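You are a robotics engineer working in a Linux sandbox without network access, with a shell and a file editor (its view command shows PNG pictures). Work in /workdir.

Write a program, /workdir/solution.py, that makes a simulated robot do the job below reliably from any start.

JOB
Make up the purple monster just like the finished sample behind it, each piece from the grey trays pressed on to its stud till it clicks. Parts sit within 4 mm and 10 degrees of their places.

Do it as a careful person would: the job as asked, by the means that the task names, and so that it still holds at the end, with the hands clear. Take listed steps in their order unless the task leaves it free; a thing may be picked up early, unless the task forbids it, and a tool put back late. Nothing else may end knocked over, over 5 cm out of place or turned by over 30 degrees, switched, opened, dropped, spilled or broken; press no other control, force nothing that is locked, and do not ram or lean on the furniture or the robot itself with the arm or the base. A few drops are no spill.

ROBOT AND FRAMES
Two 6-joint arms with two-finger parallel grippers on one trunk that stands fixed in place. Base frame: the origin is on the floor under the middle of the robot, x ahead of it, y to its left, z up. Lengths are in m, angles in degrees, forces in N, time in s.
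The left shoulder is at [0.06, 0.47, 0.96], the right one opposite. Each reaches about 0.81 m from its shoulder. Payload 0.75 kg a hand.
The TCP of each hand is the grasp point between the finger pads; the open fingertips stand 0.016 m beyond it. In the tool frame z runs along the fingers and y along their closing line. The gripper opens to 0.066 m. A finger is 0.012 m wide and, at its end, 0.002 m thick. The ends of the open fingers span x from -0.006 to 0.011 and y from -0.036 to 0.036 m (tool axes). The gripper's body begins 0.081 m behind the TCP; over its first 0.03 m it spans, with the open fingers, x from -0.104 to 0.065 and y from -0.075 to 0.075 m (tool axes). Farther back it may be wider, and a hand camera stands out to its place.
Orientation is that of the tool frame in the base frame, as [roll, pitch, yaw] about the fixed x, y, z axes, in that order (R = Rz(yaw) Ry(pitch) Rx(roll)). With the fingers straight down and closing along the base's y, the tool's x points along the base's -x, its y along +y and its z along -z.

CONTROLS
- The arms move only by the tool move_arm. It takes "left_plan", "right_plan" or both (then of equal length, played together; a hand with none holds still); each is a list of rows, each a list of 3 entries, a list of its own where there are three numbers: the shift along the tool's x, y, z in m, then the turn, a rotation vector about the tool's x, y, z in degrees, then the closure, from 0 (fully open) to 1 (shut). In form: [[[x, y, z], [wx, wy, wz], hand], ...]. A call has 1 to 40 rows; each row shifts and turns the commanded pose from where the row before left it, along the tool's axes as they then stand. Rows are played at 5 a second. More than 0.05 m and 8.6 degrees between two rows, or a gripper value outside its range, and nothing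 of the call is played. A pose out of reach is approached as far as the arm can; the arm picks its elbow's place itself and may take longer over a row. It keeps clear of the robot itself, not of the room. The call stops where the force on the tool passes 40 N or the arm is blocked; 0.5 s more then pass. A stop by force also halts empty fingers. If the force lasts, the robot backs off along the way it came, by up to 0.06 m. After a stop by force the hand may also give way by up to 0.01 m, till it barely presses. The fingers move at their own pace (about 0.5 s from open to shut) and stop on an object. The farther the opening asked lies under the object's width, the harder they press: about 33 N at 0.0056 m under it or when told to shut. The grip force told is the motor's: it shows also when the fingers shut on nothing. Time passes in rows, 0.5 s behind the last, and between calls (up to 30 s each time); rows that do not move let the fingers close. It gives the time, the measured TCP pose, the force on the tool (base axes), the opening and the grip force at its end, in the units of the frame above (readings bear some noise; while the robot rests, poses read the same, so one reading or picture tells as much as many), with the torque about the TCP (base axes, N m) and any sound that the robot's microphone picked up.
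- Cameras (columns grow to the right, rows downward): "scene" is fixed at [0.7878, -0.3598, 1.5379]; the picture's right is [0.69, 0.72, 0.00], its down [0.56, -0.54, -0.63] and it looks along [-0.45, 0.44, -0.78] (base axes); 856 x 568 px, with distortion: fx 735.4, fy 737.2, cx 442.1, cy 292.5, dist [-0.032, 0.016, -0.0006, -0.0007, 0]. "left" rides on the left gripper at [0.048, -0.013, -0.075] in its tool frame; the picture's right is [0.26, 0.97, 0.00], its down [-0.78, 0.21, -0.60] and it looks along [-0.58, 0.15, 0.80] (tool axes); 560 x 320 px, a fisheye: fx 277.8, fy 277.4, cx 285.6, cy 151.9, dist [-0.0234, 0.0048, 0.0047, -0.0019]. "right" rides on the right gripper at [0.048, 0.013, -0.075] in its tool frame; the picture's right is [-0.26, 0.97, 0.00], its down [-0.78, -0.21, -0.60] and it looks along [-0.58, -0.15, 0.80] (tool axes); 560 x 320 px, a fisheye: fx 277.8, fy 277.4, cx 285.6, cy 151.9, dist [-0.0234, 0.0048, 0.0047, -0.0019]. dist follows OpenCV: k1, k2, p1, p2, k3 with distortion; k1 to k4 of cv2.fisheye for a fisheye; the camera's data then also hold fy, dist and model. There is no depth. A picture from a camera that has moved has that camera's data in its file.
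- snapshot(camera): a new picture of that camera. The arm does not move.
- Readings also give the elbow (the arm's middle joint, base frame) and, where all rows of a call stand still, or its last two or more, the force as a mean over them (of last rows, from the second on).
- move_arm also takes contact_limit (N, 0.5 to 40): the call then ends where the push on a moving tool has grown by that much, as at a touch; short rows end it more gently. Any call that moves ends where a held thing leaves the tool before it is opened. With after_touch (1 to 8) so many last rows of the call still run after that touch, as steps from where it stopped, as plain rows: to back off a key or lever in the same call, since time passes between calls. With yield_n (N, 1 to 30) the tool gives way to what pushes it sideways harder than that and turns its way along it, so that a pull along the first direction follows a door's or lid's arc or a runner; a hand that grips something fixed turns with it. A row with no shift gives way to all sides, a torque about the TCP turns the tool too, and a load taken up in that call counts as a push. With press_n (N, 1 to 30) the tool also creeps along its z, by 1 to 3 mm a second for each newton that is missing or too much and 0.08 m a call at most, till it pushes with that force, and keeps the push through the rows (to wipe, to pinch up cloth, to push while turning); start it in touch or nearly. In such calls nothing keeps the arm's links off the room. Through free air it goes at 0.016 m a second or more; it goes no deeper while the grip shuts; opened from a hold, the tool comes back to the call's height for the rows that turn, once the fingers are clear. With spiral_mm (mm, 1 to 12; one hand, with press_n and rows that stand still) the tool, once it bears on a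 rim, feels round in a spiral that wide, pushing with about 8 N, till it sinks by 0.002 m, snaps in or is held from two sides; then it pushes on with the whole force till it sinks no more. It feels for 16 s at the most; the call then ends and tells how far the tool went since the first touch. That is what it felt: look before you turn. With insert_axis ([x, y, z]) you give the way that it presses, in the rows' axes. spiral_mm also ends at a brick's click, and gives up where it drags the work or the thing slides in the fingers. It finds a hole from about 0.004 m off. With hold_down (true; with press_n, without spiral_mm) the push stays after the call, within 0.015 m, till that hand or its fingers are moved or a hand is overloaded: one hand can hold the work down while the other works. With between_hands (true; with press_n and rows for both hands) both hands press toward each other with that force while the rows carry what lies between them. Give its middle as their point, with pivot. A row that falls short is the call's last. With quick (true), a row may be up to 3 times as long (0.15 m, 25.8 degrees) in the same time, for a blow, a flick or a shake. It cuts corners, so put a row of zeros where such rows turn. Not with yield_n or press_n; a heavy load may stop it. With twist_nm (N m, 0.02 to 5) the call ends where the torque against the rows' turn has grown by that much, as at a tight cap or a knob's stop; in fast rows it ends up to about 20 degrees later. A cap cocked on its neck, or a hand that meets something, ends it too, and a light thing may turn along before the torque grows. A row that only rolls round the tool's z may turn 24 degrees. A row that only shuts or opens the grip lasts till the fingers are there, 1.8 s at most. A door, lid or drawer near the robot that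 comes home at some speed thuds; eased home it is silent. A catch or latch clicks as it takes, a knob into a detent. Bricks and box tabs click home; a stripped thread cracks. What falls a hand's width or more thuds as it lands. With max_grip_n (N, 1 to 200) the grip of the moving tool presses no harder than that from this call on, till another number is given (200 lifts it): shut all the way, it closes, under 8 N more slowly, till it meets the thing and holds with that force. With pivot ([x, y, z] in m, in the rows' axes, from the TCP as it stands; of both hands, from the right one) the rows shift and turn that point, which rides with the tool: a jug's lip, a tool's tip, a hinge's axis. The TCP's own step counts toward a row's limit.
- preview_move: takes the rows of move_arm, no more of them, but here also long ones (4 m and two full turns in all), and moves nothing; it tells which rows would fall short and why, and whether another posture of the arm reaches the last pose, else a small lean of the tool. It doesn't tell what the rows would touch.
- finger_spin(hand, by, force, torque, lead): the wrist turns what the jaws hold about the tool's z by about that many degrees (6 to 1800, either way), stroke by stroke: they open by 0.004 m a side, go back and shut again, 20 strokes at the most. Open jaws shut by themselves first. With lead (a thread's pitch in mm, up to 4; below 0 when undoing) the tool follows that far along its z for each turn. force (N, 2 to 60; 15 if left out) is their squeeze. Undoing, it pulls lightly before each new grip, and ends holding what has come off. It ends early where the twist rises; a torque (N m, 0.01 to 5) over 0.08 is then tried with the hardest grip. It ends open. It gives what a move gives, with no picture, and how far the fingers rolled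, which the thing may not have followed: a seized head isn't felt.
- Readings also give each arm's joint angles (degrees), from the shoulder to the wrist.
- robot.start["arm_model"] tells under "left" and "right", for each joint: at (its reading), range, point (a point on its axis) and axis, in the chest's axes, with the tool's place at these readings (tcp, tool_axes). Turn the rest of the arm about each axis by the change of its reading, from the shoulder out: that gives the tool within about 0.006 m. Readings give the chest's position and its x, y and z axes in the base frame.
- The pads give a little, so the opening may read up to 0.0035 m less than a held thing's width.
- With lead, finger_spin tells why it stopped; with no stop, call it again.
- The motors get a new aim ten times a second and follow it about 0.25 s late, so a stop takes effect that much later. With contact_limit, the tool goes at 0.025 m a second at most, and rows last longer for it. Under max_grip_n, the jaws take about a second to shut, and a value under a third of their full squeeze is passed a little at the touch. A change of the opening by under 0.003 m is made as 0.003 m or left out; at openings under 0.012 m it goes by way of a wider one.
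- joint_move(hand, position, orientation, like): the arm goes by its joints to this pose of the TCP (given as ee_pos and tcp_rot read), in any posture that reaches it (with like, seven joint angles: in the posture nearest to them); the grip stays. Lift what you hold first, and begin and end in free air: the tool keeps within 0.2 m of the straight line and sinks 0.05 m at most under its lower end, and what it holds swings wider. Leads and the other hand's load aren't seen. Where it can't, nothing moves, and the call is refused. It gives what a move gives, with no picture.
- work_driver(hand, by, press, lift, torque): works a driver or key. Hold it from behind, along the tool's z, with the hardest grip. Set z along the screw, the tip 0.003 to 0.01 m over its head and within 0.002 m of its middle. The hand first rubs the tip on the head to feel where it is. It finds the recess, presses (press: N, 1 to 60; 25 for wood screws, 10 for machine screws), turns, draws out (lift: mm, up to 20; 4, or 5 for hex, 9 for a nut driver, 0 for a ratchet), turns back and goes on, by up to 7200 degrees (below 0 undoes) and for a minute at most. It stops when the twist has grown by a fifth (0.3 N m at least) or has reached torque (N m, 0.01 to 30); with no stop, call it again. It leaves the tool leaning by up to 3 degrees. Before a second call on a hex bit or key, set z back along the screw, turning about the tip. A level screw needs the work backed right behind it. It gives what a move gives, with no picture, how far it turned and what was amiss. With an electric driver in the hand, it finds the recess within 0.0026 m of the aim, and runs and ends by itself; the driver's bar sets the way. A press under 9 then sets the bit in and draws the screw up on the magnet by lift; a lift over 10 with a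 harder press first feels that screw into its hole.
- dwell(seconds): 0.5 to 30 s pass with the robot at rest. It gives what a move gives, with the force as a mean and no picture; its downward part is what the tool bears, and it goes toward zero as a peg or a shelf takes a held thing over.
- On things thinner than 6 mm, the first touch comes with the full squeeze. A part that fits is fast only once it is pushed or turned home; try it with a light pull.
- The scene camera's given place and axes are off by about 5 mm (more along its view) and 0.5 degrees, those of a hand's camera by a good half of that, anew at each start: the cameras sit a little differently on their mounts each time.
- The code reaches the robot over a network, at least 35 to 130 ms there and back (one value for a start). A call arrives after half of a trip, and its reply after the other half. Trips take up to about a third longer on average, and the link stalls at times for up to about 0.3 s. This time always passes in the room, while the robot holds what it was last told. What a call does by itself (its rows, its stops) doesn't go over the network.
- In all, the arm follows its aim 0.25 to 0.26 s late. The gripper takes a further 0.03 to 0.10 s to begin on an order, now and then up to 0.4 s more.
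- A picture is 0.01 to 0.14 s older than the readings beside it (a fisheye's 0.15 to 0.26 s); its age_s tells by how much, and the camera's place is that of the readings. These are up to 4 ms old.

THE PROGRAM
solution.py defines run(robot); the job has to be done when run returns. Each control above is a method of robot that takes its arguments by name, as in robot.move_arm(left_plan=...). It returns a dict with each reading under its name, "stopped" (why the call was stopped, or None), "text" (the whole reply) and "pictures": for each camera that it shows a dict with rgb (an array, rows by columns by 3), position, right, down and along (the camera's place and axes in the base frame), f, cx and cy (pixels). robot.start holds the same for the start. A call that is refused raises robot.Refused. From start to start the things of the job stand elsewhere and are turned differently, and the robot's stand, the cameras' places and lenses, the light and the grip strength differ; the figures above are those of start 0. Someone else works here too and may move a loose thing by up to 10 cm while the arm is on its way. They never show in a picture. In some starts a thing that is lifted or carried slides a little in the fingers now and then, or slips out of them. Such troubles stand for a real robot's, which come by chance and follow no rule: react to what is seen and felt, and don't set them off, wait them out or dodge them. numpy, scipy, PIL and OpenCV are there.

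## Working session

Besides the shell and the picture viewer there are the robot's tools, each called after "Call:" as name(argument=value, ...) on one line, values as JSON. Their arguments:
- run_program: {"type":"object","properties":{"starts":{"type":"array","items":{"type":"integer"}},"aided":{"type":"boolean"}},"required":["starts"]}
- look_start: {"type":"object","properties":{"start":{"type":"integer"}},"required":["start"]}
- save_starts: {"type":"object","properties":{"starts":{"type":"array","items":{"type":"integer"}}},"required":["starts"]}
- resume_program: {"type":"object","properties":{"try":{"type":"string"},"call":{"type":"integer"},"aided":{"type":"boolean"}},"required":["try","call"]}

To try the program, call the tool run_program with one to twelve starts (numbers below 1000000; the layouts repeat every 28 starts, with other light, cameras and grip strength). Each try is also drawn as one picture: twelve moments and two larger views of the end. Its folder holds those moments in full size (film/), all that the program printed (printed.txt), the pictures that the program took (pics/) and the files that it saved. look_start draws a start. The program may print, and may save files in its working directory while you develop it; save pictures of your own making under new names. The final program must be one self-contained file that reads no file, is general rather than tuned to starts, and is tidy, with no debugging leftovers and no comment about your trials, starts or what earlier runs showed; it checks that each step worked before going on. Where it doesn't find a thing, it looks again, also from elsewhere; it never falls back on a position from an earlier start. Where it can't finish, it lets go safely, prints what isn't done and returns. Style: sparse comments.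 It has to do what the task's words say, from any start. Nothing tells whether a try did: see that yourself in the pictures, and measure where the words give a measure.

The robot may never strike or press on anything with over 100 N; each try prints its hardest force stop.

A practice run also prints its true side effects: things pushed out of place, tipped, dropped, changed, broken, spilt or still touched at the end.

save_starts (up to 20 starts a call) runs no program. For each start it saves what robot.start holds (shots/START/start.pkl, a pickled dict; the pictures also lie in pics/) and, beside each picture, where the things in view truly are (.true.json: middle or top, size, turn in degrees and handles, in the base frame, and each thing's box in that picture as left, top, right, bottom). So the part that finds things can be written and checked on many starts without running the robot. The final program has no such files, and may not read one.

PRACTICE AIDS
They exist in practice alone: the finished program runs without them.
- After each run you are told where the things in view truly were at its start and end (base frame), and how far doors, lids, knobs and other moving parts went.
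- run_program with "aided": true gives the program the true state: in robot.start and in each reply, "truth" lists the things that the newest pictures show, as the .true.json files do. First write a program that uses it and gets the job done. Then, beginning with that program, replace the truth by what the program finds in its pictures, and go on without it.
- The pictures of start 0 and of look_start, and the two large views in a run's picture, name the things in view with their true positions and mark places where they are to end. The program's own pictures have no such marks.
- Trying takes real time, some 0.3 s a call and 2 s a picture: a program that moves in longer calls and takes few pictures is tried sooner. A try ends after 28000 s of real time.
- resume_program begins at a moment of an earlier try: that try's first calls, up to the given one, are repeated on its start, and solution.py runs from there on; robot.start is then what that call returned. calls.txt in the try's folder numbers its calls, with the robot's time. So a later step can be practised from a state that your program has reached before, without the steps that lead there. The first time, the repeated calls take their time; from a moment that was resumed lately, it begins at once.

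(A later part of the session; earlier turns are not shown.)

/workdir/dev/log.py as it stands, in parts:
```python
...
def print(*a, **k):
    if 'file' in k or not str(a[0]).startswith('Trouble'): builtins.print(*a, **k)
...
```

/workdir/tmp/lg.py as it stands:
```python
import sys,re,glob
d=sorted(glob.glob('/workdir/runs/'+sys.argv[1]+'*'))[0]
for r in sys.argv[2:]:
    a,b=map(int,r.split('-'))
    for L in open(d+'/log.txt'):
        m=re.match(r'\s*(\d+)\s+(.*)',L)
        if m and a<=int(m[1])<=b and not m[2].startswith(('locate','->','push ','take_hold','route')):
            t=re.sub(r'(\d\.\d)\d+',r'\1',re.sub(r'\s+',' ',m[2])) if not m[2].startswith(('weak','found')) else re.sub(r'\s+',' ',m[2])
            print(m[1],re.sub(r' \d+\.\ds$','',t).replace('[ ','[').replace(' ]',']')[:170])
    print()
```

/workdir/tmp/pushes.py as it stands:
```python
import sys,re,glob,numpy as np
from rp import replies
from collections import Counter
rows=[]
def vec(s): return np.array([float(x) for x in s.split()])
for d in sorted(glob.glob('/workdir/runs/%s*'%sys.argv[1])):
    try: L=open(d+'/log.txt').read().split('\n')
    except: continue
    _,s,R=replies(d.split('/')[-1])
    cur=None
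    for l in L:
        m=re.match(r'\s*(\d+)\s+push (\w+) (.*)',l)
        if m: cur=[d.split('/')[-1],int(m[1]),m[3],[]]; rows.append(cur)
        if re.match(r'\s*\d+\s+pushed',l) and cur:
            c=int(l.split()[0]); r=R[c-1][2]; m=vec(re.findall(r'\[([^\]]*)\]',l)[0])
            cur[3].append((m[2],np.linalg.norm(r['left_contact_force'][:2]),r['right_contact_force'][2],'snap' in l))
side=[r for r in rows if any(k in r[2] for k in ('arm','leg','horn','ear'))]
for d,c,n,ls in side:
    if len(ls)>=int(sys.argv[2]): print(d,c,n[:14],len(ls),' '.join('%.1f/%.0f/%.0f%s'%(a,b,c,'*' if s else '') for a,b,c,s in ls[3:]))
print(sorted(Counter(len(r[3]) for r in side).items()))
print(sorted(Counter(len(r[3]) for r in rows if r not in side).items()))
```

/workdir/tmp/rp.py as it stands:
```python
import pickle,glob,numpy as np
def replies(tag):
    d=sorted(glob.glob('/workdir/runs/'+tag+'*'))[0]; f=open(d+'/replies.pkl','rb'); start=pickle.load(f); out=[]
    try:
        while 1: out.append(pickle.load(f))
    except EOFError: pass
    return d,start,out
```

Call:
run_program(starts=[41,42,43,54,55,29,33,48,51,53,28,30], aided=true)

```text
start 41: the program ran to its end; ended at 1429 s after 682 calls; force stops 0; side effects: none; picture: runs/027_start41/film.png
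truly, at the start (base frame, m): monster body middle [0.437, 0.288, 0.771], turned 75.0 degrees; monster big eye middle [0.452, -0.095, 0.766], turned -87.0 degrees; monster nose middle [0.449, -0.04, 0.762], turned -87.0 degrees; monster small eye middle [0.364, 0.071, 0.765], turned -87.0 degrees; monster belly button middle [0.366, 0.016, 0.76], turned -87.0 degrees; monster horn middle [0.447, 0.658, 0.765], turned 88.0 degrees; monster ear middle [0.444, 0.074, 0.766], turned -87.0 degrees; monster yellow-handed arm middle [0.37, 0.521, 0.764], turned -88.0 degrees; monster red-footed leg middle [0.366, 0.686, 0.767], turned -88.0 degrees; monster small eye middle [0.369, -0.039, 0.765], turned -87.0 degrees; monster belly button middle [0.372, -0.094, 0.76], turned -87.0 degrees; monster horn middle [0.45, 0.563, 0.765], turned 88.0 degrees; monster ear middle [0.446, 0.014, 0.766], turned -87.0 degrees; monster red-handed arm middle [0.366, 0.631, 0.764], turned -88.0 degrees; monster yellow-footed leg middle [0.37, 0.576, 0.767], turned -88.0 degrees; face tray middle [0.408, -0.012, 0.755], turned -87.0 degrees
truly, at the end (base frame, m): monster body middle [0.373, 0.227, 0.771], turned -167.0 degrees; monster big eye middle [0.382, 0.187, 0.808], turned -62.0 degrees; monster nose middle [0.374, 0.221, 0.804], turned -90.0 degrees; monster small eye middle [0.347, 0.19, 0.807], turned -44.0 degrees; monster belly button middle [0.382, 0.272, 0.801], turned -64.0 degrees; monster horn middle [0.369, 0.131, 0.771], turned 13.0 degrees; monster ear middle [0.311, 0.175, 0.771], turned 103.0 degrees; monster yellow-handed arm middle [0.455, 0.262, 0.771], turned -77.0 degrees; monster red-footed leg middle [0.374, 0.332, 0.771], turned 13.0 degrees; monster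 small eye middle [0.413, 0.205, 0.807], turned -21.0 degrees; monster belly button middle [0.345, 0.263, 0.801], turned -35.0 degrees; monster horn middle [0.418, 0.143, 0.771], turned 13.0 degrees; monster ear middle [0.451, 0.208, 0.771], turned -77.0 degrees; monster red-handed arm middle [0.284, 0.222, 0.771], turned 103.0 degrees; monster yellow-footed leg middle [0.325, 0.321, 0.771], turned 13.0 degrees; limb tray middle [0.397, 0.602, 0.755], turned -88.0 degrees
truly, parts that move: ink pad lid turns from 0 (shut) to 178 (open) degrees: -0 at the start, -0 to -0 on the way, -0 at the end
All pieces are on.

start 42: the program ran to its end; ended at 1487 s after 714 calls; force stops 0; side effects: none; picture: runs/027_start42/film.png
truly, at the start (base frame, m): monster body middle [0.585, 0.194, 0.771], turned -5.0 degrees; monster big eye middle [0.473, -0.251, 0.766], turned -88.0 degrees; monster nose middle [0.471, -0.196, 0.762], turned -88.0 degrees; monster small eye middle [0.387, -0.084, 0.765], turned -88.0 degrees; monster belly button middle [0.389, -0.139, 0.76], turned -88.0 degrees; monster horn middle [0.512, 0.57, 0.765], turned 96.0 degrees; monster ear middle [0.467, -0.081, 0.766], turned -88.0 degrees; monster yellow-handed arm middle [0.454, 0.424, 0.764], turned -80.0 degrees; monster red-footed leg middle [0.428, 0.587, 0.767], turned -80.0 degrees; monster small eye middle [0.391, -0.194, 0.765], turned -88.0 degrees; monster belly button middle [0.393, -0.249, 0.76], turned -88.0 degrees; monster horn middle [0.528, 0.476, 0.765], turned 96.0 degrees; monster ear middle [0.469, -0.141, 0.766], turned -88.0 degrees; monster red-handed arm middle [0.436, 0.532, 0.764], turned -80.0 degrees; monster yellow-footed leg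 middle [0.447, 0.478, 0.767], turned -80.0 degrees; face tray middle [0.43, -0.167, 0.755], turned -88.0 degrees
truly, at the end (base frame, m): monster body middle [0.414, 0.093, 0.771], turned 163.0 degrees; monster big eye middle [0.402, 0.054, 0.808], turned -109.0 degrees; monster nose middle [0.412, 0.087, 0.804], turned -66.0 degrees; monster small eye middle [0.373, 0.075, 0.807], turned -85.0 degrees; monster belly button middle [0.445, 0.128, 0.801], turned -40.0 degrees; monster horn middle [0.363, 0.013, 0.771], turned 163.0 degrees; monster ear middle [0.335, 0.081, 0.771], turned 73.0 degrees; monster yellow-handed arm middle [0.503, 0.082, 0.771], turned -107.0 degrees; monster red-footed leg middle [0.469, 0.183, 0.771], turned -17.0 degrees; monster small eye middle [0.438, 0.054, 0.807], turned -148.0 degrees; monster belly button middle [0.409, 0.139, 0.801], turned -141.0 degrees; monster horn middle [0.41, -0.002, 0.771], turned -17.0 degrees; monster ear middle [0.472, 0.037, 0.771], turned -107.0 degrees; monster red-handed arm middle [0.335, 0.135, 0.771], turned 73.0 degrees; monster yellow-footed leg middle [0.421, 0.198, 0.771], turned -17.0 degrees; limb tray middle [0.47, 0.507, 0.755], turned -80.0 degrees
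truly, parts that move: knitting mill crank turns from 0 (shut) to 360 (open) degrees: 0 at the start, 0 to 0 on the way, 0 at the end
All pieces are on.

start 43: the program ran to its end; ended at 1282 s after 639 calls; force stops 0; side effects: none; picture: runs/027_start43/film.png
truly, at the start (base frame, m): monster body middle [0.425, 0.207, 0.771], turned 124.0 degrees; monster big eye middle [0.436, -0.127, 0.766], turned -87.0 degrees; monster nose middle [0.433, -0.072, 0.762], turned -87.0 degrees; monster small eye middle [0.347, 0.039, 0.765], turned -87.0 degrees; monster belly button middle [0.35, -0.016, 0.76], turned -87.0 degrees; monster horn middle [0.438, 0.603, 0.765], turned 84.0 degrees; monster ear middle [0.427, 0.043, 0.766], turned -87.0 degrees; monster yellow-handed arm middle [0.352, 0.471, 0.764], turned -92.0 degrees; monster red-footed leg middle [0.359, 0.636, 0.767], turned -92.0 degrees; monster small eye middle [0.353, -0.071, 0.765], turned -87.0 degrees; monster belly button middle [0.356, -0.126, 0.76], turned -87.0 degrees; monster horn middle [0.434, 0.508, 0.765], turned 84.0 degrees; monster ear middle [0.43, -0.017, 0.766], turned -87.0 degrees; monster red-handed arm middle [0.355, 0.581, 0.764], turned -92.0 degrees; monster yellow-footed leg middle [0.356, 0.526, 0.767], turned -92.0 degrees; face tray middle [0.392, -0.044, 0.755], turned -87.0 degrees
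truly, at the end (base frame, m): monster body middle [0.352, 0.204, 0.771], turned 160.0 degrees; monster big eye middle [0.338, 0.165, 0.808], turned -93.0 degrees; monster nose middle [0.35, 0.198, 0.804], turned -64.0 degrees; monster small eye middle [0.31, 0.188, 0.807], turned -81.0 degrees; monster belly button middle [0.384, 0.236, 0.801], turned -66.0 degrees; monster horn middle [0.343, 0.109, 0.771], turned -20.0 degrees; monster ear middle [0.272, 0.195, 0.771], turned 70.0 degrees; monster yellow-handed arm middle [0.44, 0.188, 0.771], turned -110.0 degrees; monster red-footed leg middle [0.411, 0.291, 0.771], turned -20.0 degrees; monster small eye middle [0.373, 0.164, 0.807], turned -55.0 degrees; monster belly button middle [0.349, 0.25, 0.801], turned -57.0 degrees; monster horn middle [0.296, 0.126, 0.771], turned -20.0 degrees; monster ear middle [0.407, 0.145, 0.771], turned -110.0 degrees; monster red-handed arm middle [0.275, 0.249, 0.771], turned 70.0 degrees; monster yellow-footed leg middle [0.364, 0.308, 0.771], turned -20.0 degrees; limb tray middle [0.384, 0.55, 0.755], turned -92.0 degrees
All pieces are on.

start 54: the program ran to its end; ended at 1485 s after 726 calls; force stops 0; side effects: none; picture: runs/027_start54/film.png
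truly, at the start (base frame, m): monster body middle [0.47, 0.239, 0.771], turned -173.0 degrees; monster big eye middle [0.51, -0.151, 0.766], turned -85.0 degrees; monster nose middle [0.505, -0.097, 0.762], turned -85.0 degrees; monster small eye middle [0.414, 0.01, 0.765], turned -85.0 degrees; monster belly button middle [0.419, -0.045, 0.76], turned -85.0 degrees; monster horn middle [0.498, 0.593, 0.765], turned 96.0 degrees; monster ear middle [0.494, 0.018, 0.766], turned -85.0 degrees; monster yellow-handed arm middle [0.442, 0.446, 0.764], turned -80.0 degrees; monster red-footed leg middle [0.415, 0.609, 0.767], turned -80.0 degrees; monster small eye middle [0.425, -0.099, 0.765], turned -85.0 degrees; monster belly button middle [0.43, -0.154, 0.76], turned -85.0 degrees; monster horn middle [0.515, 0.5, 0.765], turned 96.0 degrees; monster ear middle [0.499, -0.042, 0.766], turned -85.0 degrees; monster red-handed arm middle [0.423, 0.554, 0.764], turned -80.0 degrees; monster yellow-footed leg middle [0.434, 0.501, 0.767], turned -80.0 degrees; face tray middle [0.462, -0.071, 0.755], turned -85.0 degrees
truly, at the end (base frame, m): monster body middle [0.42, 0.173, 0.771], turned 164.0 degrees; monster big eye middle [0.409, 0.134, 0.808], turned -100.0 degrees; monster nose middle [0.418, 0.168, 0.804], turned -61.0 degrees; monster small eye middle [0.444, 0.135, 0.807], turned -61.0 degrees; monster belly button middle [0.449, 0.209, 0.801], turned -64.0 degrees; monster horn middle [0.371, 0.091, 0.771], turned -16.0 degrees; monster ear middle [0.34, 0.158, 0.771], turned 74.0 degrees; monster yellow-handed arm middle [0.508, 0.165, 0.771], turned -106.0 degrees; monster red-footed leg middle [0.471, 0.265, 0.771], turned -16.0 degrees;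 monster small eye middle [0.379, 0.154, 0.807], turned -103.0 degrees; monster belly button middle [0.413, 0.219, 0.801], turned -57.0 degrees; monster horn middle [0.419, 0.078, 0.771], turned -16.0 degrees; monster ear middle [0.479, 0.119, 0.771], turned -106.0 degrees; monster red-handed arm middle [0.339, 0.212, 0.771], turned 74.0 degrees; monster yellow-footed leg middle [0.423, 0.279, 0.771], turned -16.0 degrees; limb tray middle [0.457, 0.53, 0.755], turned -80.0 degrees
All pieces are on.

start 55: the program ran to its end; ended at 1354 s after 667 calls; force stops 0; side effects: none; picture: runs/027_start55/film.png
truly, at the start (base frame, m): monster body middle [0.483, 0.215, 0.771], turned 150.0 degrees; monster big eye middle [0.455, -0.164, 0.766], turned -89.0 degrees; monster nose middle [0.454, -0.109, 0.762], turned -89.0 degrees; monster small eye middle [0.372, 0.004, 0.765], turned -89.0 degrees; monster belly button middle [0.373, -0.051, 0.76], turned -89.0 degrees; monster horn middle [0.46, 0.565, 0.765], turned 99.0 degrees; monster ear middle [0.452, 0.006, 0.766], turned -89.0 degrees; monster yellow-handed arm middle [0.41, 0.415, 0.764], turned -77.0 degrees; monster red-footed leg middle [0.375, 0.576, 0.767], turned -77.0 degrees; monster small eye middle [0.374, -0.106, 0.765], turned -89.0 degrees; monster belly button middle [0.375, -0.161, 0.76], turned -89.0 degrees; monster horn middle [0.481, 0.472, 0.765], turned 99.0 degrees; monster ear middle [0.453, -0.054, 0.766], turned -89.0 degrees; monster red-handed arm middle [0.386, 0.522, 0.764], turned -77.0 degrees; monster yellow-footed leg middle [0.4, 0.469, 0.767], turned -77.0 degrees; face tray middle [0.414, -0.08, 0.755], turned -89.0 degrees
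truly, at the end (base frame, m): monster body middle [0.375, 0.173, 0.771], turned 161.0 degrees; monster big eye middle [0.362, 0.135, 0.808], turned -25.0 degrees; monster nose middle [0.373, 0.168, 0.804], turned -136.0 degrees; monster small eye middle [0.333, 0.156, 0.807], turned -85.0 degrees; monster belly button middle [0.407, 0.207, 0.801], turned -75.0 degrees; monster horn middle [0.368, 0.078, 0.771], turned -19.0 degrees; monster ear middle [0.432, 0.115, 0.771], turned -109.0 degrees; monster yellow-handed arm middle [0.464, 0.159, 0.771], turned -109.0 degrees; monster red-footed leg middle [0.433, 0.261, 0.771], turned -19.0 degrees; monster small eye middle [0.398, 0.134, 0.807], turned -44.0 degrees; monster belly button middle [0.371, 0.219, 0.801], turned -57.0 degrees; monster horn middle [0.321, 0.094, 0.771], turned 161.0 degrees; monster ear middle [0.295, 0.163, 0.771], turned 71.0 degrees; monster red-handed arm middle [0.298, 0.217, 0.771], turned 71.0 degrees; monster yellow-footed leg middle [0.386, 0.278, 0.771], turned -19.0 degrees; limb tray middle [0.421, 0.5, 0.755], turned -77.0 degrees
All pieces are on.

start 29: the program ran to its end; ended at 1294 s after 656 calls; force stops 0; side effects: none; picture: runs/027_start29/film.png
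truly, at the start (base frame, m): monster body middle [0.502, 0.247, 0.771], turned 84.0 degrees; monster big eye middle [0.5, -0.081, 0.766], turned -99.0 degrees; monster nose middle [0.508, -0.026, 0.762], turned -99.0 degrees; monster small eye middle [0.446, 0.099, 0.765], turned -99.0 degrees; monster belly button middle [0.438, 0.045, 0.76], turned -99.0 degrees; monster horn middle [0.507, 0.655, 0.765], turned 97.0 degrees; monster ear middle [0.525, 0.088, 0.766], turned -99.0 degrees; monster yellow-handed arm middle [0.453, 0.507, 0.764], turned -79.0 degrees; monster red-footed leg middle [0.423, 0.67, 0.767], turned -79.0 degrees; monster small eye middle [0.43, -0.009, 0.765], turned -99.0 degrees; monster belly button middle [0.422, -0.064, 0.76], turned -99.0 degrees; monster horn middle [0.526, 0.562, 0.765], turned 97.0 degrees; monster ear middle [0.516, 0.028, 0.766], turned -99.0 degrees; monster red-handed arm middle [0.432, 0.615, 0.764], turned -79.0 degrees; monster yellow-footed leg middle [0.445, 0.562, 0.767], turned -79.0 degrees; face tray middle [0.473, 0.009, 0.755], turned -99.0 degrees
truly, at the end (base frame, m): monster body middle [0.401, 0.244, 0.771], turned 138.0 degrees; monster big eye middle [0.373, 0.214, 0.808], turned -33.0 degrees; monster nose middle [0.397, 0.24, 0.804], turned -128.0 degrees; monster small eye middle [0.355, 0.245, 0.807], turned -86.0 degrees; monster belly button middle [0.443, 0.263, 0.801], turned -76.0 degrees; monster horn middle [0.32, 0.193, 0.771], turned -42.0 degrees; monster ear middle [0.323, 0.266, 0.771], turned 48.0 degrees; monster yellow-handed arm middle [0.477, 0.197, 0.771], turned -132.0 degrees; monster red-footed leg middle [0.488, 0.303, 0.771], turned -42.0 degrees; monster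 small eye middle [0.406, 0.199, 0.807], turned -84.0 degrees; monster belly button middle [0.415, 0.288, 0.801], turned -45.0 degrees; monster horn middle [0.357, 0.159, 0.771], turned 138.0 degrees; monster ear middle [0.43, 0.169, 0.771], turned -132.0 degrees; monster red-handed arm middle [0.346, 0.315, 0.771], turned 48.0 degrees; monster yellow-footed leg middle [0.451, 0.337, 0.771], turned -42.0 degrees; limb tray middle [0.467, 0.592, 0.755], turned -79.0 degrees
All pieces are on.

start 33: the program ran to its end; ended at 1542 s after 732 calls; force stops 0; side effects: none; picture: runs/027_start33/film.png
truly, at the start (base frame, m): monster body middle [0.533, 0.153, 0.771], turned -152.0 degrees; monster big eye middle [0.533, -0.256, 0.766], turned -86.0 degrees; monster nose middle [0.529, -0.201, 0.762], turned -86.0 degrees; monster small eye middle [0.44, -0.092, 0.765], turned -86.0 degrees; monster belly button middle [0.445, -0.147, 0.76], turned -86.0 degrees; monster horn middle [0.541, 0.57, 0.765], turned 91.0 degrees; monster ear middle [0.52, -0.086, 0.766], turned -86.0 degrees; monster yellow-handed arm middle [0.472, 0.429, 0.764], turned -85.0 degrees; monster red-footed leg middle [0.459, 0.593, 0.767], turned -85.0 degrees; monster small eye middle [0.449, -0.202, 0.765], turned -86.0 degrees; monster belly button middle [0.453, -0.257, 0.76], turned -86.0 degrees; monster horn middle [0.55, 0.476, 0.765], turned 91.0 degrees; monster ear middle [0.525, -0.146, 0.766], turned -86.0 degrees; monster red-handed arm middle [0.462, 0.538, 0.764], turned -85.0 degrees; monster yellow-footed leg middle [0.469, 0.484, 0.767], turned -85.0 degrees; face tray middle [0.487, -0.174, 0.755], turned -86.0 degrees
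truly, at the end (base frame, m): monster body middle [0.45, 0.104, 0.771], turned 166.0 degrees; monster big eye middle [0.44, 0.064, 0.808], turned -55.0 degrees; monster nose middle [0.449, 0.098, 0.804], turned -88.0 degrees; monster small eye middle [0.41, 0.083, 0.807], turned -95.0 degrees; monster belly button middle [0.479, 0.14, 0.801], turned 4.0 degrees; monster horn middle [0.404, 0.02, 0.771], turned 166.0 degrees; monster ear middle [0.371, 0.086, 0.771], turned 76.0 degrees; monster yellow-handed arm middle [0.539, 0.098, 0.771], turned -104.0 degrees; monster red-footed leg middle [0.499, 0.197, 0.771], turned -14.0 degrees; monster small eye middle [0.476, 0.066, 0.807], turned -158.0 degrees; monster belly button middle [0.442, 0.149, 0.801], turned -95.0 degrees; monster horn middle [0.452, 0.008, 0.771], turned 166.0 degrees; monster ear middle [0.512, 0.051, 0.771], turned -104.0 degrees; monster red-handed arm middle [0.369, 0.14, 0.771], turned 76.0 degrees; monster yellow-footed leg middle [0.451, 0.209, 0.771], turned -14.0 degrees; limb tray middle [0.494, 0.511, 0.755], turned -85.0 degrees
All pieces are on.

start 48: the program ran to its end; ended at 1419 s after 680 calls; force stops 0; side effects: none; picture: runs/027_start48/film.png
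truly, at the start (base frame, m): monster body middle [0.41, 0.211, 0.771], turned 38.0 degrees; monster big eye middle [0.395, -0.204, 0.766], turned -97.0 degrees; monster nose middle [0.401, -0.149, 0.762], turned -97.0 degrees; monster small eye middle [0.335, -0.026, 0.765], turned -97.0 degrees; monster belly button middle [0.328, -0.081, 0.76], turned -97.0 degrees; monster horn middle [0.44, 0.576, 0.765], turned 85.0 degrees; monster ear middle [0.414, -0.035, 0.766], turned -97.0 degrees; monster yellow-handed arm middle [0.355, 0.443, 0.764], turned -91.0 degrees; monster red-footed leg middle [0.361, 0.608, 0.767], turned -91.0 degrees; monster small eye middle [0.322, -0.135, 0.765], turned -97.0 degrees; monster belly button middle [0.316, -0.19, 0.76], turned -97.0 degrees; monster horn middle [0.438, 0.481, 0.765], turned 85.0 degrees; monster ear middle [0.407, -0.095, 0.766], turned -97.0 degrees; monster red-handed arm middle [0.358, 0.553, 0.764], turned -91.0 degrees; monster yellow-footed leg middle [0.358, 0.498, 0.767], turned -91.0 degrees; face tray middle [0.365, -0.115, 0.755], turned -97.0 degrees
truly, at the end (base frame, m): monster body middle [0.346, 0.146, 0.771], turned 163.0 degrees; monster big eye middle [0.334, 0.107, 0.808], turned -114.0 degrees; monster nose middle [0.344, 0.14, 0.804], turned -145.0 degrees; monster small eye middle [0.305, 0.127, 0.807], turned -91.0 degrees; monster belly button middle [0.376, 0.181, 0.801], turned -77.0 degrees; monster horn middle [0.296, 0.065, 0.771], turned 163.0 degrees; monster ear middle [0.405, 0.091, 0.771], turned -107.0 degrees; monster yellow-handed arm middle [0.435, 0.136, 0.771], turned -107.0 degrees; monster red-footed leg middle [0.399, 0.237, 0.771], turned -17.0 degrees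; monster small eye middle [0.37, 0.107, 0.807], turned -154.0 degrees; monster belly button middle [0.34, 0.192, 0.801], turned -66.0 degrees; monster horn middle [0.344, 0.05, 0.771], turned -17.0 degrees; monster ear middle [0.267, 0.132, 0.771], turned 73.0 degrees; monster red-handed arm middle [0.267, 0.186, 0.771], turned 73.0 degrees; monster yellow-footed leg middle [0.351, 0.251, 0.771], turned -17.0 degrees; limb tray middle [0.386, 0.522, 0.755], turned -91.0 degrees
All pieces are on.

start 51: the program ran to its end; ended at 1213 s after 598 calls; force stops 0; side effects: none; picture: runs/027_start51/film.png
truly, at the start (base frame, m): monster body middle [0.406, 0.2, 0.771], turned 57.0 degrees; monster big eye middle [0.349, -0.131, 0.766], turned -83.0 degrees; monster nose middle [0.342, -0.077, 0.762], turned -83.0 degrees; monster small eye middle [0.248, 0.027, 0.765], turned -83.0 degrees; monster belly button middle [0.255, -0.028, 0.76], turned -83.0 degrees; monster horn middle [0.362, 0.564, 0.765], turned 88.0 degrees; monster ear middle [0.327, 0.037, 0.766], turned -83.0 degrees; monster yellow-handed arm middle [0.284, 0.427, 0.764], turned -89.0 degrees; monster red-footed leg middle [0.282, 0.592, 0.767], turned -89.0 degrees; monster small eye middle [0.262, -0.082, 0.765], turned -83.0 degrees; monster belly button middle [0.269, -0.137, 0.76], turned -83.0 degrees; monster horn middle [0.365, 0.469, 0.765], turned 88.0 degrees; monster ear middle [0.335, -0.022, 0.766], turned -83.0 degrees; monster red-handed arm middle [0.282, 0.537, 0.764], turned -89.0 degrees; monster yellow-footed leg middle [0.285, 0.482, 0.767], turned -89.0 degrees; finished sample middle [0.58, 0.22, 0.887], turned -90.0 degrees
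truly, at the end (base frame, m): monster body middle [0.309, 0.203, 0.771], turned 165.0 degrees; monster big eye middle [0.299, 0.163, 0.808], turned -69.0 degrees; monster nose middle [0.308, 0.197, 0.804], turned -63.0 degrees; monster small eye middle [0.335, 0.165, 0.807], turned -96.0 degrees; monster belly button middle [0.339, 0.239, 0.801], turned -115.0 degrees; monster horn middle [0.31, 0.107, 0.771], turned -15.0 degrees; monster ear middle [0.23, 0.187, 0.771], turned 75.0 degrees; monster yellow-handed arm middle [0.398, 0.196, 0.771], turned -105.0 degrees; monster red-footed leg middle [0.36, 0.295, 0.771], turned -15.0 degrees; monster small eye middle [0.269, 0.183, 0.807], turned -128.0 degrees; monster belly button middle [0.302, 0.248, 0.801], turned -11.0 degrees; monster horn middle [0.261, 0.12, 0.771], turned 165.0 degrees; monster ear middle [0.37, 0.149, 0.771], turned -105.0 degrees; monster red-handed arm middle [0.229, 0.241, 0.771], turned 75.0 degrees; monster yellow-footed leg middle [0.312, 0.308, 0.771], turned -15.0 degrees; limb tray middle [0.312, 0.508, 0.755], turned -89.0 degrees
All pieces are on.

start 53: the program ran to its end; ended at 1405 s after 708 calls; force stops 0; side effects: none; picture: runs/027_start53/film.png
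truly, at the start (base frame, m): monster body middle [0.448, 0.295, 0.771], turned 105.0 degrees; monster big eye middle [0.48, -0.16, 0.766], turned -97.0 degrees; monster nose middle [0.487, -0.105, 0.762], turned -97.0 degrees; monster small eye middle [0.422, 0.019, 0.765], turned -97.0 degrees; monster belly button middle [0.415, -0.036, 0.76], turned -97.0 degrees; monster horn middle [0.534, 0.585, 0.765], turned 90.0 degrees; monster ear middle [0.501, 0.009, 0.766], turned -97.0 degrees; monster yellow-handed arm middle [0.462, 0.445, 0.764], turned -86.0 degrees; monster red-footed leg middle [0.452, 0.609, 0.767], turned -86.0 degrees; monster small eye middle [0.408, -0.09, 0.765], turned -97.0 degrees; monster belly button middle [0.402, -0.145, 0.76], turned -97.0 degrees; monster horn middle [0.541, 0.49, 0.765], turned 90.0 degrees; monster ear middle [0.494, -0.05, 0.766], turned -97.0 degrees; monster red-handed arm middle [0.454, 0.554, 0.764], turned -86.0 degrees; monster yellow-footed leg middle [0.46, 0.5, 0.767], turned -86.0 degrees; face tray middle [0.451, -0.07, 0.755], turned -97.0 degrees
truly, at the end (base frame, m): monster body middle [0.425, 0.186, 0.771], turned 166.0 degrees; monster big eye middle [0.415, 0.147, 0.808], turned -90.0 degrees; monster nose middle [0.423, 0.181, 0.804], turned -69.0 degrees; monster small eye middle [0.385, 0.165, 0.807], turned -88.0 degrees; monster belly button middle [0.453, 0.223, 0.801], turned -75.0 degrees; monster horn middle [0.378, 0.103, 0.771], turned -14.0 degrees; monster ear middle [0.486, 0.134, 0.771], turned -104.0 degrees; monster yellow-handed arm middle [0.514, 0.181, 0.771], turned -104.0 degrees; monster red-footed leg middle [0.473, 0.28, 0.771], turned -14.0 degrees; monster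 small eye middle [0.451, 0.149, 0.807], turned -62.0 degrees; monster belly button middle [0.416, 0.232, 0.801], turned -65.0 degrees; monster horn middle [0.427, 0.091, 0.771], turned -14.0 degrees; monster ear middle [0.346, 0.169, 0.771], turned 76.0 degrees; monster red-handed arm middle [0.343, 0.223, 0.771], turned 76.0 degrees; monster yellow-footed leg middle [0.425, 0.292, 0.771], turned -14.0 degrees; limb tray middle [0.486, 0.527, 0.755], turned -86.0 degrees
All pieces are on.

start 28: the program ran to its end; ended at 1629 s after 763 calls; force stops 0; side effects: none; picture: runs/027_start28/film.png
truly, at the start (base frame, m): monster body middle [0.533, 0.247, 0.771], turned 7.0 degrees; monster big eye middle [0.491, -0.193, 0.766], turned -88.0 degrees; monster nose middle [0.489, -0.138, 0.762], turned -88.0 degrees; monster small eye middle [0.405, -0.026, 0.765], turned -88.0 degrees; monster belly button middle [0.407, -0.081, 0.76], turned -88.0 degrees; monster horn middle [0.533, 0.548, 0.765], turned 86.0 degrees; monster ear middle [0.485, -0.023, 0.766], turned -88.0 degrees; monster yellow-handed arm middle [0.451, 0.414, 0.764], turned -90.0 degrees; monster red-footed leg middle [0.454, 0.579, 0.767], turned -90.0 degrees; monster small eye middle [0.409, -0.136, 0.765], turned -88.0 degrees; monster belly button middle [0.411, -0.191, 0.76], turned -88.0 degrees; monster horn middle [0.532, 0.453, 0.765], turned 86.0 degrees; monster ear middle [0.487, -0.083, 0.766], turned -88.0 degrees; monster red-handed arm middle [0.452, 0.524, 0.764], turned -90.0 degrees; monster yellow-footed leg middle [0.453, 0.469, 0.767], turned -90.0 degrees; face tray middle [0.448, -0.11, 0.755], turned -88.0 degrees
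truly, at the end (base frame, m): monster body middle [0.425, 0.139, 0.771], turned -168.0 degrees; monster big eye middle [0.434, 0.099, 0.808], turned -26.0 degrees; monster nose middle [0.427, 0.134, 0.804], turned -76.0 degrees; monster small eye middle [0.465, 0.117, 0.807], turned -68.0 degrees; monster belly button middle [0.435, 0.184, 0.801], turned -71.0 degrees; monster horn middle [0.421, 0.044, 0.771], turned 12.0 degrees; monster ear middle [0.362, 0.089, 0.771], turned 102.0 degrees; monster yellow-handed arm middle [0.508, 0.174, 0.771], turned -78.0 degrees; monster red-footed leg middle [0.428, 0.245, 0.771], turned 12.0 degrees; monster small eye middle [0.399, 0.103, 0.807], turned -57.0 degrees; monster belly button middle [0.398, 0.176, 0.801], turned -88.0 degrees; monster horn middle [0.47, 0.055, 0.771], turned 12.0 degrees; monster ear middle [0.504, 0.12, 0.771], turned -78.0 degrees; monster red-handed arm middle [0.336, 0.136, 0.771], turned 102.0 degrees; monster yellow-footed leg middle [0.379, 0.234, 0.771], turned 12.0 degrees; limb tray middle [0.481, 0.494, 0.755], turned -90.0 degrees
All pieces are on.

start 30: the program ran to its end; ended at 1575 s after 750 calls; force stops 0; side effects: none; picture: runs/027_start30/film.png
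truly, at the start (base frame, m): monster body middle [0.407, 0.205, 0.771], turned -41.0 degrees; monster big eye middle [0.355, -0.193, 0.766], turned -81.0 degrees; monster nose middle [0.347, -0.138, 0.762], turned -81.0 degrees; monster small eye middle [0.249, -0.038, 0.765], turned -81.0 degrees; monster belly button middle [0.258, -0.092, 0.76], turned -81.0 degrees; monster horn middle [0.384, 0.614, 0.765], turned 81.0 degrees; monster ear middle [0.328, -0.025, 0.766], turned -81.0 degrees; monster yellow-handed arm middle [0.292, 0.487, 0.764], turned -95.0 degrees; monster red-footed leg middle [0.307, 0.651, 0.767], turned -95.0 degrees; monster small eye middle [0.267, -0.146, 0.765], turned -81.0 degrees; monster belly button middle [0.276, -0.201, 0.76], turned -81.0 degrees; monster horn middle [0.376, 0.52, 0.765], turned 81.0 degrees; monster ear middle [0.338, -0.084, 0.766], turned -81.0 degrees; monster red-handed arm middle [0.3, 0.596, 0.764], turned -95.0 degrees; monster yellow-footed leg middle [0.298, 0.541, 0.767], turned -95.0 degrees; face tray middle [0.302, -0.115, 0.755], turned -81.0 degrees
truly, at the end (base frame, m): monster body middle [0.346, 0.151, 0.771], turned 165.0 degrees; monster big eye middle [0.336, 0.111, 0.808], turned -25.0 degrees; monster nose middle [0.345, 0.145, 0.804], turned -57.0 degrees; monster small eye middle [0.371, 0.113, 0.807], turned -124.0 degrees; monster belly button middle [0.375, 0.186, 0.801], turned -9.0 degrees; monster horn middle [0.298, 0.068, 0.771], turned -15.0 degrees; monster ear middle [0.267, 0.135, 0.771], turned 75.0 degrees; monster yellow-handed arm middle [0.435, 0.144, 0.771], turned -105.0 degrees; monster red-footed leg middle [0.397, 0.243, 0.771], turned -15.0 degrees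; monster small eye middle [0.306, 0.131, 0.807], turned -65.0 degrees; monster belly button middle [0.339, 0.196, 0.801], turned -28.0 degrees; monster horn middle [0.346, 0.055, 0.771], turned -15.0 degrees; monster ear middle [0.407, 0.097, 0.771], turned -105.0 degrees; monster red-handed arm middle [0.265, 0.189, 0.771], turned 75.0 degrees; monster yellow-footed leg middle [0.348, 0.256, 0.771], turned -15.0 degrees; limb tray middle [0.327, 0.564, 0.755], turned -95.0 degrees
All pieces are on.
```

```bash
cd /workdir; rm -rf old/src5; cp -r src old/src5; cd tmp; python sm.py 027 x | cut -c1-260 | grep -v END; python pushes.py 027 8; ls ../runs/027_start30 | grep -v -E "^v[0-9]|^state"
```

```text
== 027_start28
24 red-handed arm False: drag Lpick14 |6.1 6.0 5.7 10.7  |6.7 2.8 2.5 2.1 1.8 1.6 1.0 -0.3S 
== 027_start29
== 027_start30
103 first ear False: FIND body study Lpick33 !!the fingers missed the body(137)
194 first horn False: drag Lpick56 !!the fingers missed the body(229)
554 orange button False: Rpick139 LOST140[orange button] !!the orange button is not where it was(559)
== 027_start33
638 first small eye False: Rpick162 |7.4 7.2 7.0 7.6  |5.0 1.5 1.2 0.3S 
== 027_start41
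24 red-handed arm False: drag LOST11[second small eye] Lpick14 LOST18[body] !!the body is not where it was(50)
625 second small eye False: Lpick159 |2.6 -1.0 -2.6 -3.8 -4.6 -8.4 3.3  |3.4 0.3 0.1 -1.0S 
== 027_start42
26 yellow-handed arm False: drag !!the fingers missed the body(37)
40 yellow-handed arm True: drag LOST17[second small eye] Lpick18 !!the yellow-handed arm is not where it was(58)
== 027_start43
== 027_start48
== 027_start51
== 027_start53
== 027_start54
== 027_start55
532 nose False: Rpick130 LOST131[nose] !!the nose is not where it was(537)
027_start28 71 red-handed arm 8 2.1/7/24 1.8/8/23 1.6/8/24 1.0/12/25 -0.3/12/26*
027_start28 243 second horn 8 1.2/10/23 0.9/12/21 0.1/10/22 -0.2/13/26 -1.6/15/26*
027_start28 298 yellow-handed  8 2.9/9/21 2.1/12/22 1.2/10/23 0.8/14/23 -0.5/14/24*
027_start29 182 first horn 8 0.8/8/23 0.5/8/23 0.3/11/23 0.1/12/24 -1.1/13/24*
027_start29 221 second horn 8 4.2/7/22 0.5/8/22 -0.1/11/23 -0.4/11/24 -1.6/12/24*
027_start29 275 yellow-handed  8 2.2/6/22 1.9/11/23 1.7/12/23 1.2/11/23 0.1/15/24*
027_start29 370 first ear 8 1.2/11/23 0.6/11/23 -0.1/13/23 -0.6/13/23 -1.1/18/24*
027_start30 360 red-handed arm 8 2.1/10/24 1.8/13/24 1.7/13/25 1.5/15/26 0.0/18/24*
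027_start33 474 red-footed leg 8 2.9/7/23 2.7/7/24 1.9/10/24 1.9/15/24 1.1/19/26*
027_start33 514 yellow-footed  8 2.3/10/25 2.2/10/24 2.0/14/26 1.7/12/26 0.7/14/26*
027_start41 111 red-handed arm 8 2.5/7/23 1.9/9/22 1.7/9/23 1.4/12/23 0.2/13/23*
027_start41 309 yellow-handed  8 2.9/6/23 2.6/7/23 2.5/9/24 2.1/12/23 0.5/13/24*
027_start41 362 first ear 8 1.3/7/22 1.0/9/22 0.5/11/22 0.4/12/23 -0.7/14/25*
027_start41 419 red-footed leg 8 1.4/11/24 1.0/10/24 0.3/13/25 -0.7/14/25 -1.6/14/25*
027_start42 223 first horn 8 0.4/9/22 0.0/8/21 -0.4/11/22 -0.8/12/22 -2.3/15/26*
027_start42 266 second horn 8 0.5/5/22 0.1/7/23 -0.1/13/23 -0.4/15/25 -1.7/12/25*
027_start42 323 red-handed arm 8 1.2/9/22 0.8/13/21 0.4/11/23 0.1/13/23 -1.6/18/25*
027_start42 474 red-footed leg 8 2.1/10/22 1.8/12/23 1.5/14/25 1.1/12/24 -0.3/14/25*
027_start43 65 red-handed arm 8 1.7/7/21 1.5/8/21 1.1/10/24 0.8/12/24 -0.1/13/25*
027_start43 421 yellow-footed  8 1.6/7/22 1.3/9/24 1.2/11/24 1.0/13/25 -0.4/16/26*
027_start48 239 second horn 8 1.6/12/24 1.5/9/25 1.1/11/21 0.7/13/22 -0.7/17/23*
027_start51 261 yellow-handed  8 2.1/10/22 1.7/11/24 1.3/12/24 0.9/13/24 -0.6/15/24*
027_start53 76 red-handed arm 8 2.1/10/23 2.0/9/24 1.7/13/23 1.4/13/24 -0.1/18/24*
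027_start53 293 yellow-handed  8 3.1/8/23 2.9/10/24 2.6/11/25 2.4/12/25 1.5/14/26*
027_start54 226 first horn 8 1.1/8/23 1.0/10/24 0.8/11/24 0.8/13/24 0.1/15/24*
027_start54 267 second horn 8 1.6/8/23 1.5/8/23 1.4/9/24 1.0/12/24 0.0/13/25*
027_start54 320 red-handed arm 8 2.4/8/22 2.3/10/24 2.0/11/25 1.6/11/24 0.4/14/25*
027_start54 484 yellow-footed  8 2.5/8/23 2.4/11/23 2.2/11/24 2.1/13/24 1.0/17/25*
027_start55 230 second horn 8 1.0/9/21 0.8/10/24 0.3/13/25 0.2/12/25 -1.1/14/26*
027_start55 429 yellow-footed  8 2.4/10/23 2.2/10/22 2.1/12/25 1.9/13/25 0.8/16/26*
[(4, 1), (5, 6), (6, 16), (7, 44), (8, 30)]
[(2, 14), (3, 22), (4, 31), (5, 6), (7, 1)]
calls.txt
film
film.png
log.txt
pics
printed.txt
replies.pkl
solution.py
```

```bash
cd /workdir/tmp; cat > t8.py <<'EOF'
import sys,numpy as np
from rp import replies
np.set_printoptions(precision=1,suppress=True,linewidth=200)
d,s,R=replies(sys.argv[1]); side=sys.argv[2]; a,b=int(sys.argv[3]),int(sys.argv[4]); names=sys.argv[5:] or ['monster body']
for c in range(a,b+1):
    n,k,r=R[c-1]
    tr=[(t['name'][8:],t['centre'],t['yaw']) for t in r.get('truth',[]) if any(x in t['name'] for x in names) and t['centre'][2]<.85]
    if n=='snapshot': print(c,'snap',tr); continue
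    print(c,list(k)[0][0],np.array(r[side+'_ee_pos'])*1000,np.array(r[side+'_contact_force']),r[side+'_grip_width'],tr,r.get('heard',''))
EOF
python lg.py 027_start30 128-138 | cut -c1-150; python t8.py 027_start30 right 130 138;  python lg.py 027_start30 220-230 | cut -c1-150; python t8.py 027_start30 right 223 230; python lg.py 027_start42 26-38 | cut -c1-150; python t8.py 027_start42 left 30 38
```

```text
129 look 37 right <362 74 843 h82 t51> tool 1.5 0.4 body 0.8 -0.1
131 look 38 right <363 83 830 h82 t52> tool 0.2 0.1 body 0.1 -0.1
135 arrive [-0.4 -0.2 -2.3] 3
137 TROUBLE the fingers missed the body
137 recover

130 r [361.9  88.3 832.3] [-3.3 -4.4  1.5] 0.0224 [('body', [0.33, 0.14, 0.771], -91.0)] 
131 snap [('body', [0.33, 0.14, 0.771], -91.0)]
132 r [363.1  95.6 816.4] [-2.  -3.5  1.7] 0.0224 [('body', [0.33, 0.14, 0.771], -91.0)] 
133 r [364.8 100.6 812.8] [-1.5 -2.3  5.4] 0.0224 [('body', [0.33, 0.14, 0.771], -91.0)] 
134 r [364.5  98.3 813.1] [-3.3 -4.4  4.5] 0.0224 [('body', [0.33, 0.14, 0.771], -91.0)] 
135 r [365.8  98.8 813.6] [-1.5 -2.4  2.3] 0.0224 [('body', [0.33, 0.14, 0.771], -91.0)] 
136 r [365.5  98.9 813.4] [-3.9 -4.8  4.5] 0.0101 [('body', [0.331, 0.139, 0.771], -91.0)] 
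137 r [365.7  98.9 813.1] [-2.4 -4.6  2.5] 0.0221 [('body', [0.331, 0.139, 0.771], -91.0)] 
138 l [365.8  99.  813.1] [-3.2 -3.8  3.3] 0.0221 [('body', [0.331, 0.139, 0.771], -91.0)] 
221 look 60 right <305 87 851 h66 t38> tool 0.7 0.3 body 0.4 -0.3
223 look 61 right <307 92 837 h66 t38> tool 0.3 0.1 body 0.1 0.2
227 arrive [0.1 -0.8 -1.3] 3
229 TROUBLE the fingers missed the body
229 recover

223 snap [('body', [0.332, 0.142, 0.771], -15.0)]
224 r [306.9 100.8 823.3] [-2.9 -6.1  1.7] 0.0216 [('body', [0.332, 0.142, 0.771], -15.0)] 
225 r [309.4 102.  815.8] [-2.6 -6.6  1. ] 0.0216 [('body', [0.332, 0.142, 0.771], -15.0)] 
226 r [309.4 104.4 817.1] [-1.5 -3.1  1.8] 0.0216 [('body', [0.332, 0.142, 0.771], -15.0)] 
227 r [306.8 103.5 815.3] [-2.9 -5.6  1.4] 0.0216 [('body', [0.332, 0.142, 0.771], -15.0)] 
228 r [307.2 105.  816.8] [-1.3 -2.3  1. ] 0.0 [('body', [0.332, 0.137, 0.771], -14.0)] 
229 r [307.9 104.6 816.4] [-2.  -4.   1.6] 0.0221 [('body', [0.332, 0.137, 0.771], -14.0)] 
230 l [308.  104.6 816.4] [-1.2 -4.6  1.9] 0.0221 [('body', [0.332, 0.137, 0.771], -14.0)] 
26 look 11 right <371 -92 970 h-0 t0> tool 1.0 0.1 body 0.3 -0.0
26 found: second ear 0.97 [0.97 0.5]
26 advance yellow-handed arm False
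26 present yellow-handed arm
26 station [yellow-handed arm first ear]
26 handle [<582 195 750 h-5 t0> <577 189 750 h-10 t0> <573 182 750 h-15 t0> <568 176 750 h-19 t0>]
29 look 12 left <572 201 859 h-5 t25> tool 0.9 0.2 body 0.8 -0.3
31 look 13 left <575 203 842 h-5 t24> tool 0.9 0.2 body 0.5 0.1
35 arrive [0.7 1.8 0.6] 3
37 TROUBLE the fingers missed the body
37 recover

30 l [575.4 202.2 848. ] [-5.6  3.7  1.5] 0.0224 [('body', [0.585, 0.194, 0.771], -5.0)] 
31 snap [('body', [0.585, 0.194, 0.771], -5.0)]
32 l [579.4 200.8 831.6] [-5.4  2.7  0.5] 0.0224 [('body', [0.585, 0.194, 0.771], -5.0)] 
33 l [582.2 201.8 823.7] [-3.8  1.8  1.4] 0.0224 [('body', [0.585, 0.194, 0.771], -5.0)] 
34 l [580.9 201.  821.9] [-5.5  3.   0.9] 0.0224 [('body', [0.585, 0.194, 0.771], -5.0)] 
35 l [580.5 203.8 821.2] [-5.5  2.6  0.1] 0.0224 [('body', [0.585, 0.194, 0.771], -5.0)] 
36 l [581.1 202.8 821.4] [-6.3  3.5  0.6] 0.0 [('body', [0.585, 0.194, 0.771], -5.0)] 
37 l [581.3 203.6 821.3] [-6.3  2.5  0.6] 0.022 [('body', [0.585, 0.193, 0.771], -5.0)] 
38 l [581.4 203.5 821.3] [-4.7  2.2  0.6] 0.022 [('body', [0.585, 0.193, 0.771], -5.0)] 
```

```bash
cd /workdir/tmp; python lg.py 027_start41 632-662 | cut -c1-150; python t8.py 027_start41 left 640 654 body "small eye" | cut -c1-260
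```

```text
633 arrive [-0.8 -0.6 -0.0] 3
636 weak: second horn 1.00 [0.38]; second small eye 0.70 [0.3 0.79]
636 look 161 left <354 71 810 h-54 t1> tool 0.2 0.0 body 0.2 -0.1 held [1.5 0.3 5.9] 27.4 misfit [13.4 118.2 -10.2]
636 in hand [4.6 0.3 25.3] [-0.4 -0. -0.8] w 0.0
636 press_on left second small eye
638 weak: second small eye 0.73 [0. 1.]
638 look 162 left <324 193 859 h0 t27> tool 0.6 0.1 body 0.3 -0.1 held [0.0 -0.0 -0.2] 0.4 misfit [5.9 -2.2 39.5]
640 weak: first small eye 0.72 [0. 1.]
640 look 163 left <330 192 838 h0 t27> tool 0.2 0.1 body 0.1 0.0 held [0.0 0.0 -0.1] 0.8 misfit [1.7 0.3 19.2]
644 arrive [1.3 -0.2 0.8] 4
645 weak: first small eye 0.76 [0. 1.]; second small eye 0.79 [0.23 1.]
645 look 164 left <333 192 829 h0 t27> tool 0.2 0.1 body 0.1 0.1 held [0.1 0.0 -0.1] 0.3 misfit [-1.1 0.3 10.0]
649 arrive [0.3 -0.2 -0.2] 4
650 weak: first small eye 0.59 [0. 0.91]; second small eye 0.78 [0.38 1.]
650 look 165 left <332 192 828 h-0 t27> tool 0.0 0.0 body 0.0 -0.1 held [0.0 0.0 -0.1] 0.6 misfit [-0.0 0.2 8.8]
651 pushed [-0.3 -1.1 2.5] F [0.6 -1.7 1.4] [0.8 0. -0.1] 
652 pushed [1.3 -3.4 -1.] F [0.7 -2.8 0.4] [0. -0.1 0.1] 
653 pushed [1.5 -2.8 -2.6] F [-0.7 0.8 5.7] [0.8 0. 0.2] 
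654 pushed [2.8 -2.8 -3.8] F [-1.6 0.5 6.9] [-0.1 0. 0.5] 
655 pushed [4.7 -3.1 -4.5] F [-1.8 -0.1 8.7] [-0.2 0.2 0.1] 
656 pushed [6.7 -4.2 -8.4] F [-3. -0.3 8.] [0.4 -0.5 -1.] 
657 pushed [2.8 -5.2 3.3] F [-0.3 1.5 -3.5] [1. -0.4 -0.5] 
658 weak: first small eye 0.59 [0. 0.91]
658 look 166 left <328 196 822 h-0 t26> tool 0.2 0.0 body 1.0 0.4 held [-4.8 -0.2 -6.6] 39.2 misfit [2.6 -5.0 11.1]
662 arrive [0.8 -2.1 0.3] 4

640 snap [('body', [0.373, 0.227, 0.771], -167.0), ('small eye', [0.338, 0.188, 0.833], -42.0), ('small eye', [0.413, 0.205, 0.807], -22.0)]
641 l [331.3 179.6 826.8] [-1.3  1.5 -0.1] 0.0195 [('body', [0.373, 0.227, 0.771], -167.0), ('small eye', [0.339, 0.19, 0.821], -42.0), ('small eye', [0.413, 0.205, 0.807], -22.0)] 
642 l [331.8 178.  829.9] [ 0.5 -1.5  2.8] 0.0195 [('body', [0.373, 0.227, 0.771], -167.0), ('small eye', [0.339, 0.188, 0.824], -42.0), ('small eye', [0.413, 0.205, 0.807], -22.0)] 
643 l [331.4 179.7 827.9] [0.4 0.3 1.7] 0.0195 [('body', [0.373, 0.227, 0.771], -167.0), ('small eye', [0.339, 0.19, 0.822], -42.0), ('small eye', [0.413, 0.205, 0.807], -22.0)] 
644 l [333.8 178.7 829.8] [ 0.9 -0.1  1.5] 0.0195 [('body', [0.373, 0.227, 0.771], -167.0), ('small eye', [0.341, 0.189, 0.824], -42.0), ('small eye', [0.413, 0.205, 0.807], -22.0)] 
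645 snap [('body', [0.373, 0.227, 0.771], -167.0), ('small eye', [0.341, 0.189, 0.824], -42.0), ('small eye', [0.413, 0.205, 0.807], -22.0)]
646 l [333.5 178.5 828.1] [ 0.2 -1.4  1.6] 0.0195 [('body', [0.373, 0.227, 0.771], -167.0), ('small eye', [0.341, 0.188, 0.822], -43.0), ('small eye', [0.413, 0.205, 0.807], -22.0)] 
647 l [331.6 179.1 827.8] [0.6 0.3 0.8] 0.0195 [('body', [0.373, 0.227, 0.771], -167.0), ('small eye', [0.339, 0.189, 0.822], -42.0), ('small eye', [0.413, 0.205, 0.807], -22.0)] 
648 l [332.2 177.8 829.6] [-0.2 -0.8  3.2] 0.0195 [('body', [0.373, 0.227, 0.771], -167.0), ('small eye', [0.34, 0.188, 0.823], -42.0), ('small eye', [0.413, 0.205, 0.807], -22.0)] 
649 l [332.7 178.4 828.4] [-0.1  0.1  0.8] 0.0195 [('body', [0.373, 0.227, 0.771], -167.0), ('small eye', [0.34, 0.188, 0.822], -43.0), ('small eye', [0.413, 0.205, 0.807], -22.0)] 
650 snap [('body', [0.373, 0.227, 0.771], -167.0), ('small eye', [0.34, 0.188, 0.822], -43.0), ('small eye', [0.413, 0.205, 0.807], -22.0)]
651 l [332.3 179.7 822. ] [ 0.6 -1.7  1.4] 0.0195 [('body', [0.373, 0.227, 0.771], -167.0), ('small eye', [0.34, 0.19, 0.816], -43.0), ('small eye', [0.413, 0.205, 0.807], -22.0)] 
652 l [330.3 181.4 818.4] [ 0.7 -2.8  0.4] 0.0195 [('body', [0.373, 0.227, 0.771], -167.0), ('small eye', [0.338, 0.191, 0.813], -43.0), ('small eye', [0.413, 0.205, 0.807], -22.0)] 
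653 l [330.  180.7 816.7] [-0.7  0.8  5.7] 0.0191 [('body', [0.373, 0.227, 0.771], -167.0), ('small eye', [0.338, 0.191, 0.811], -43.0), ('small eye', [0.413, 0.205, 0.807], -21.0)] 
654 l [328.8 180.5 815.5] [-1.6  0.5  6.9] 0.0191 [('body', [0.373, 0.227, 0.771], -167.0), ('small eye', [0.336, 0.191, 0.81], -44.0), ('small eye', [0.413, 0.205, 0.807], -21.0)] 
```

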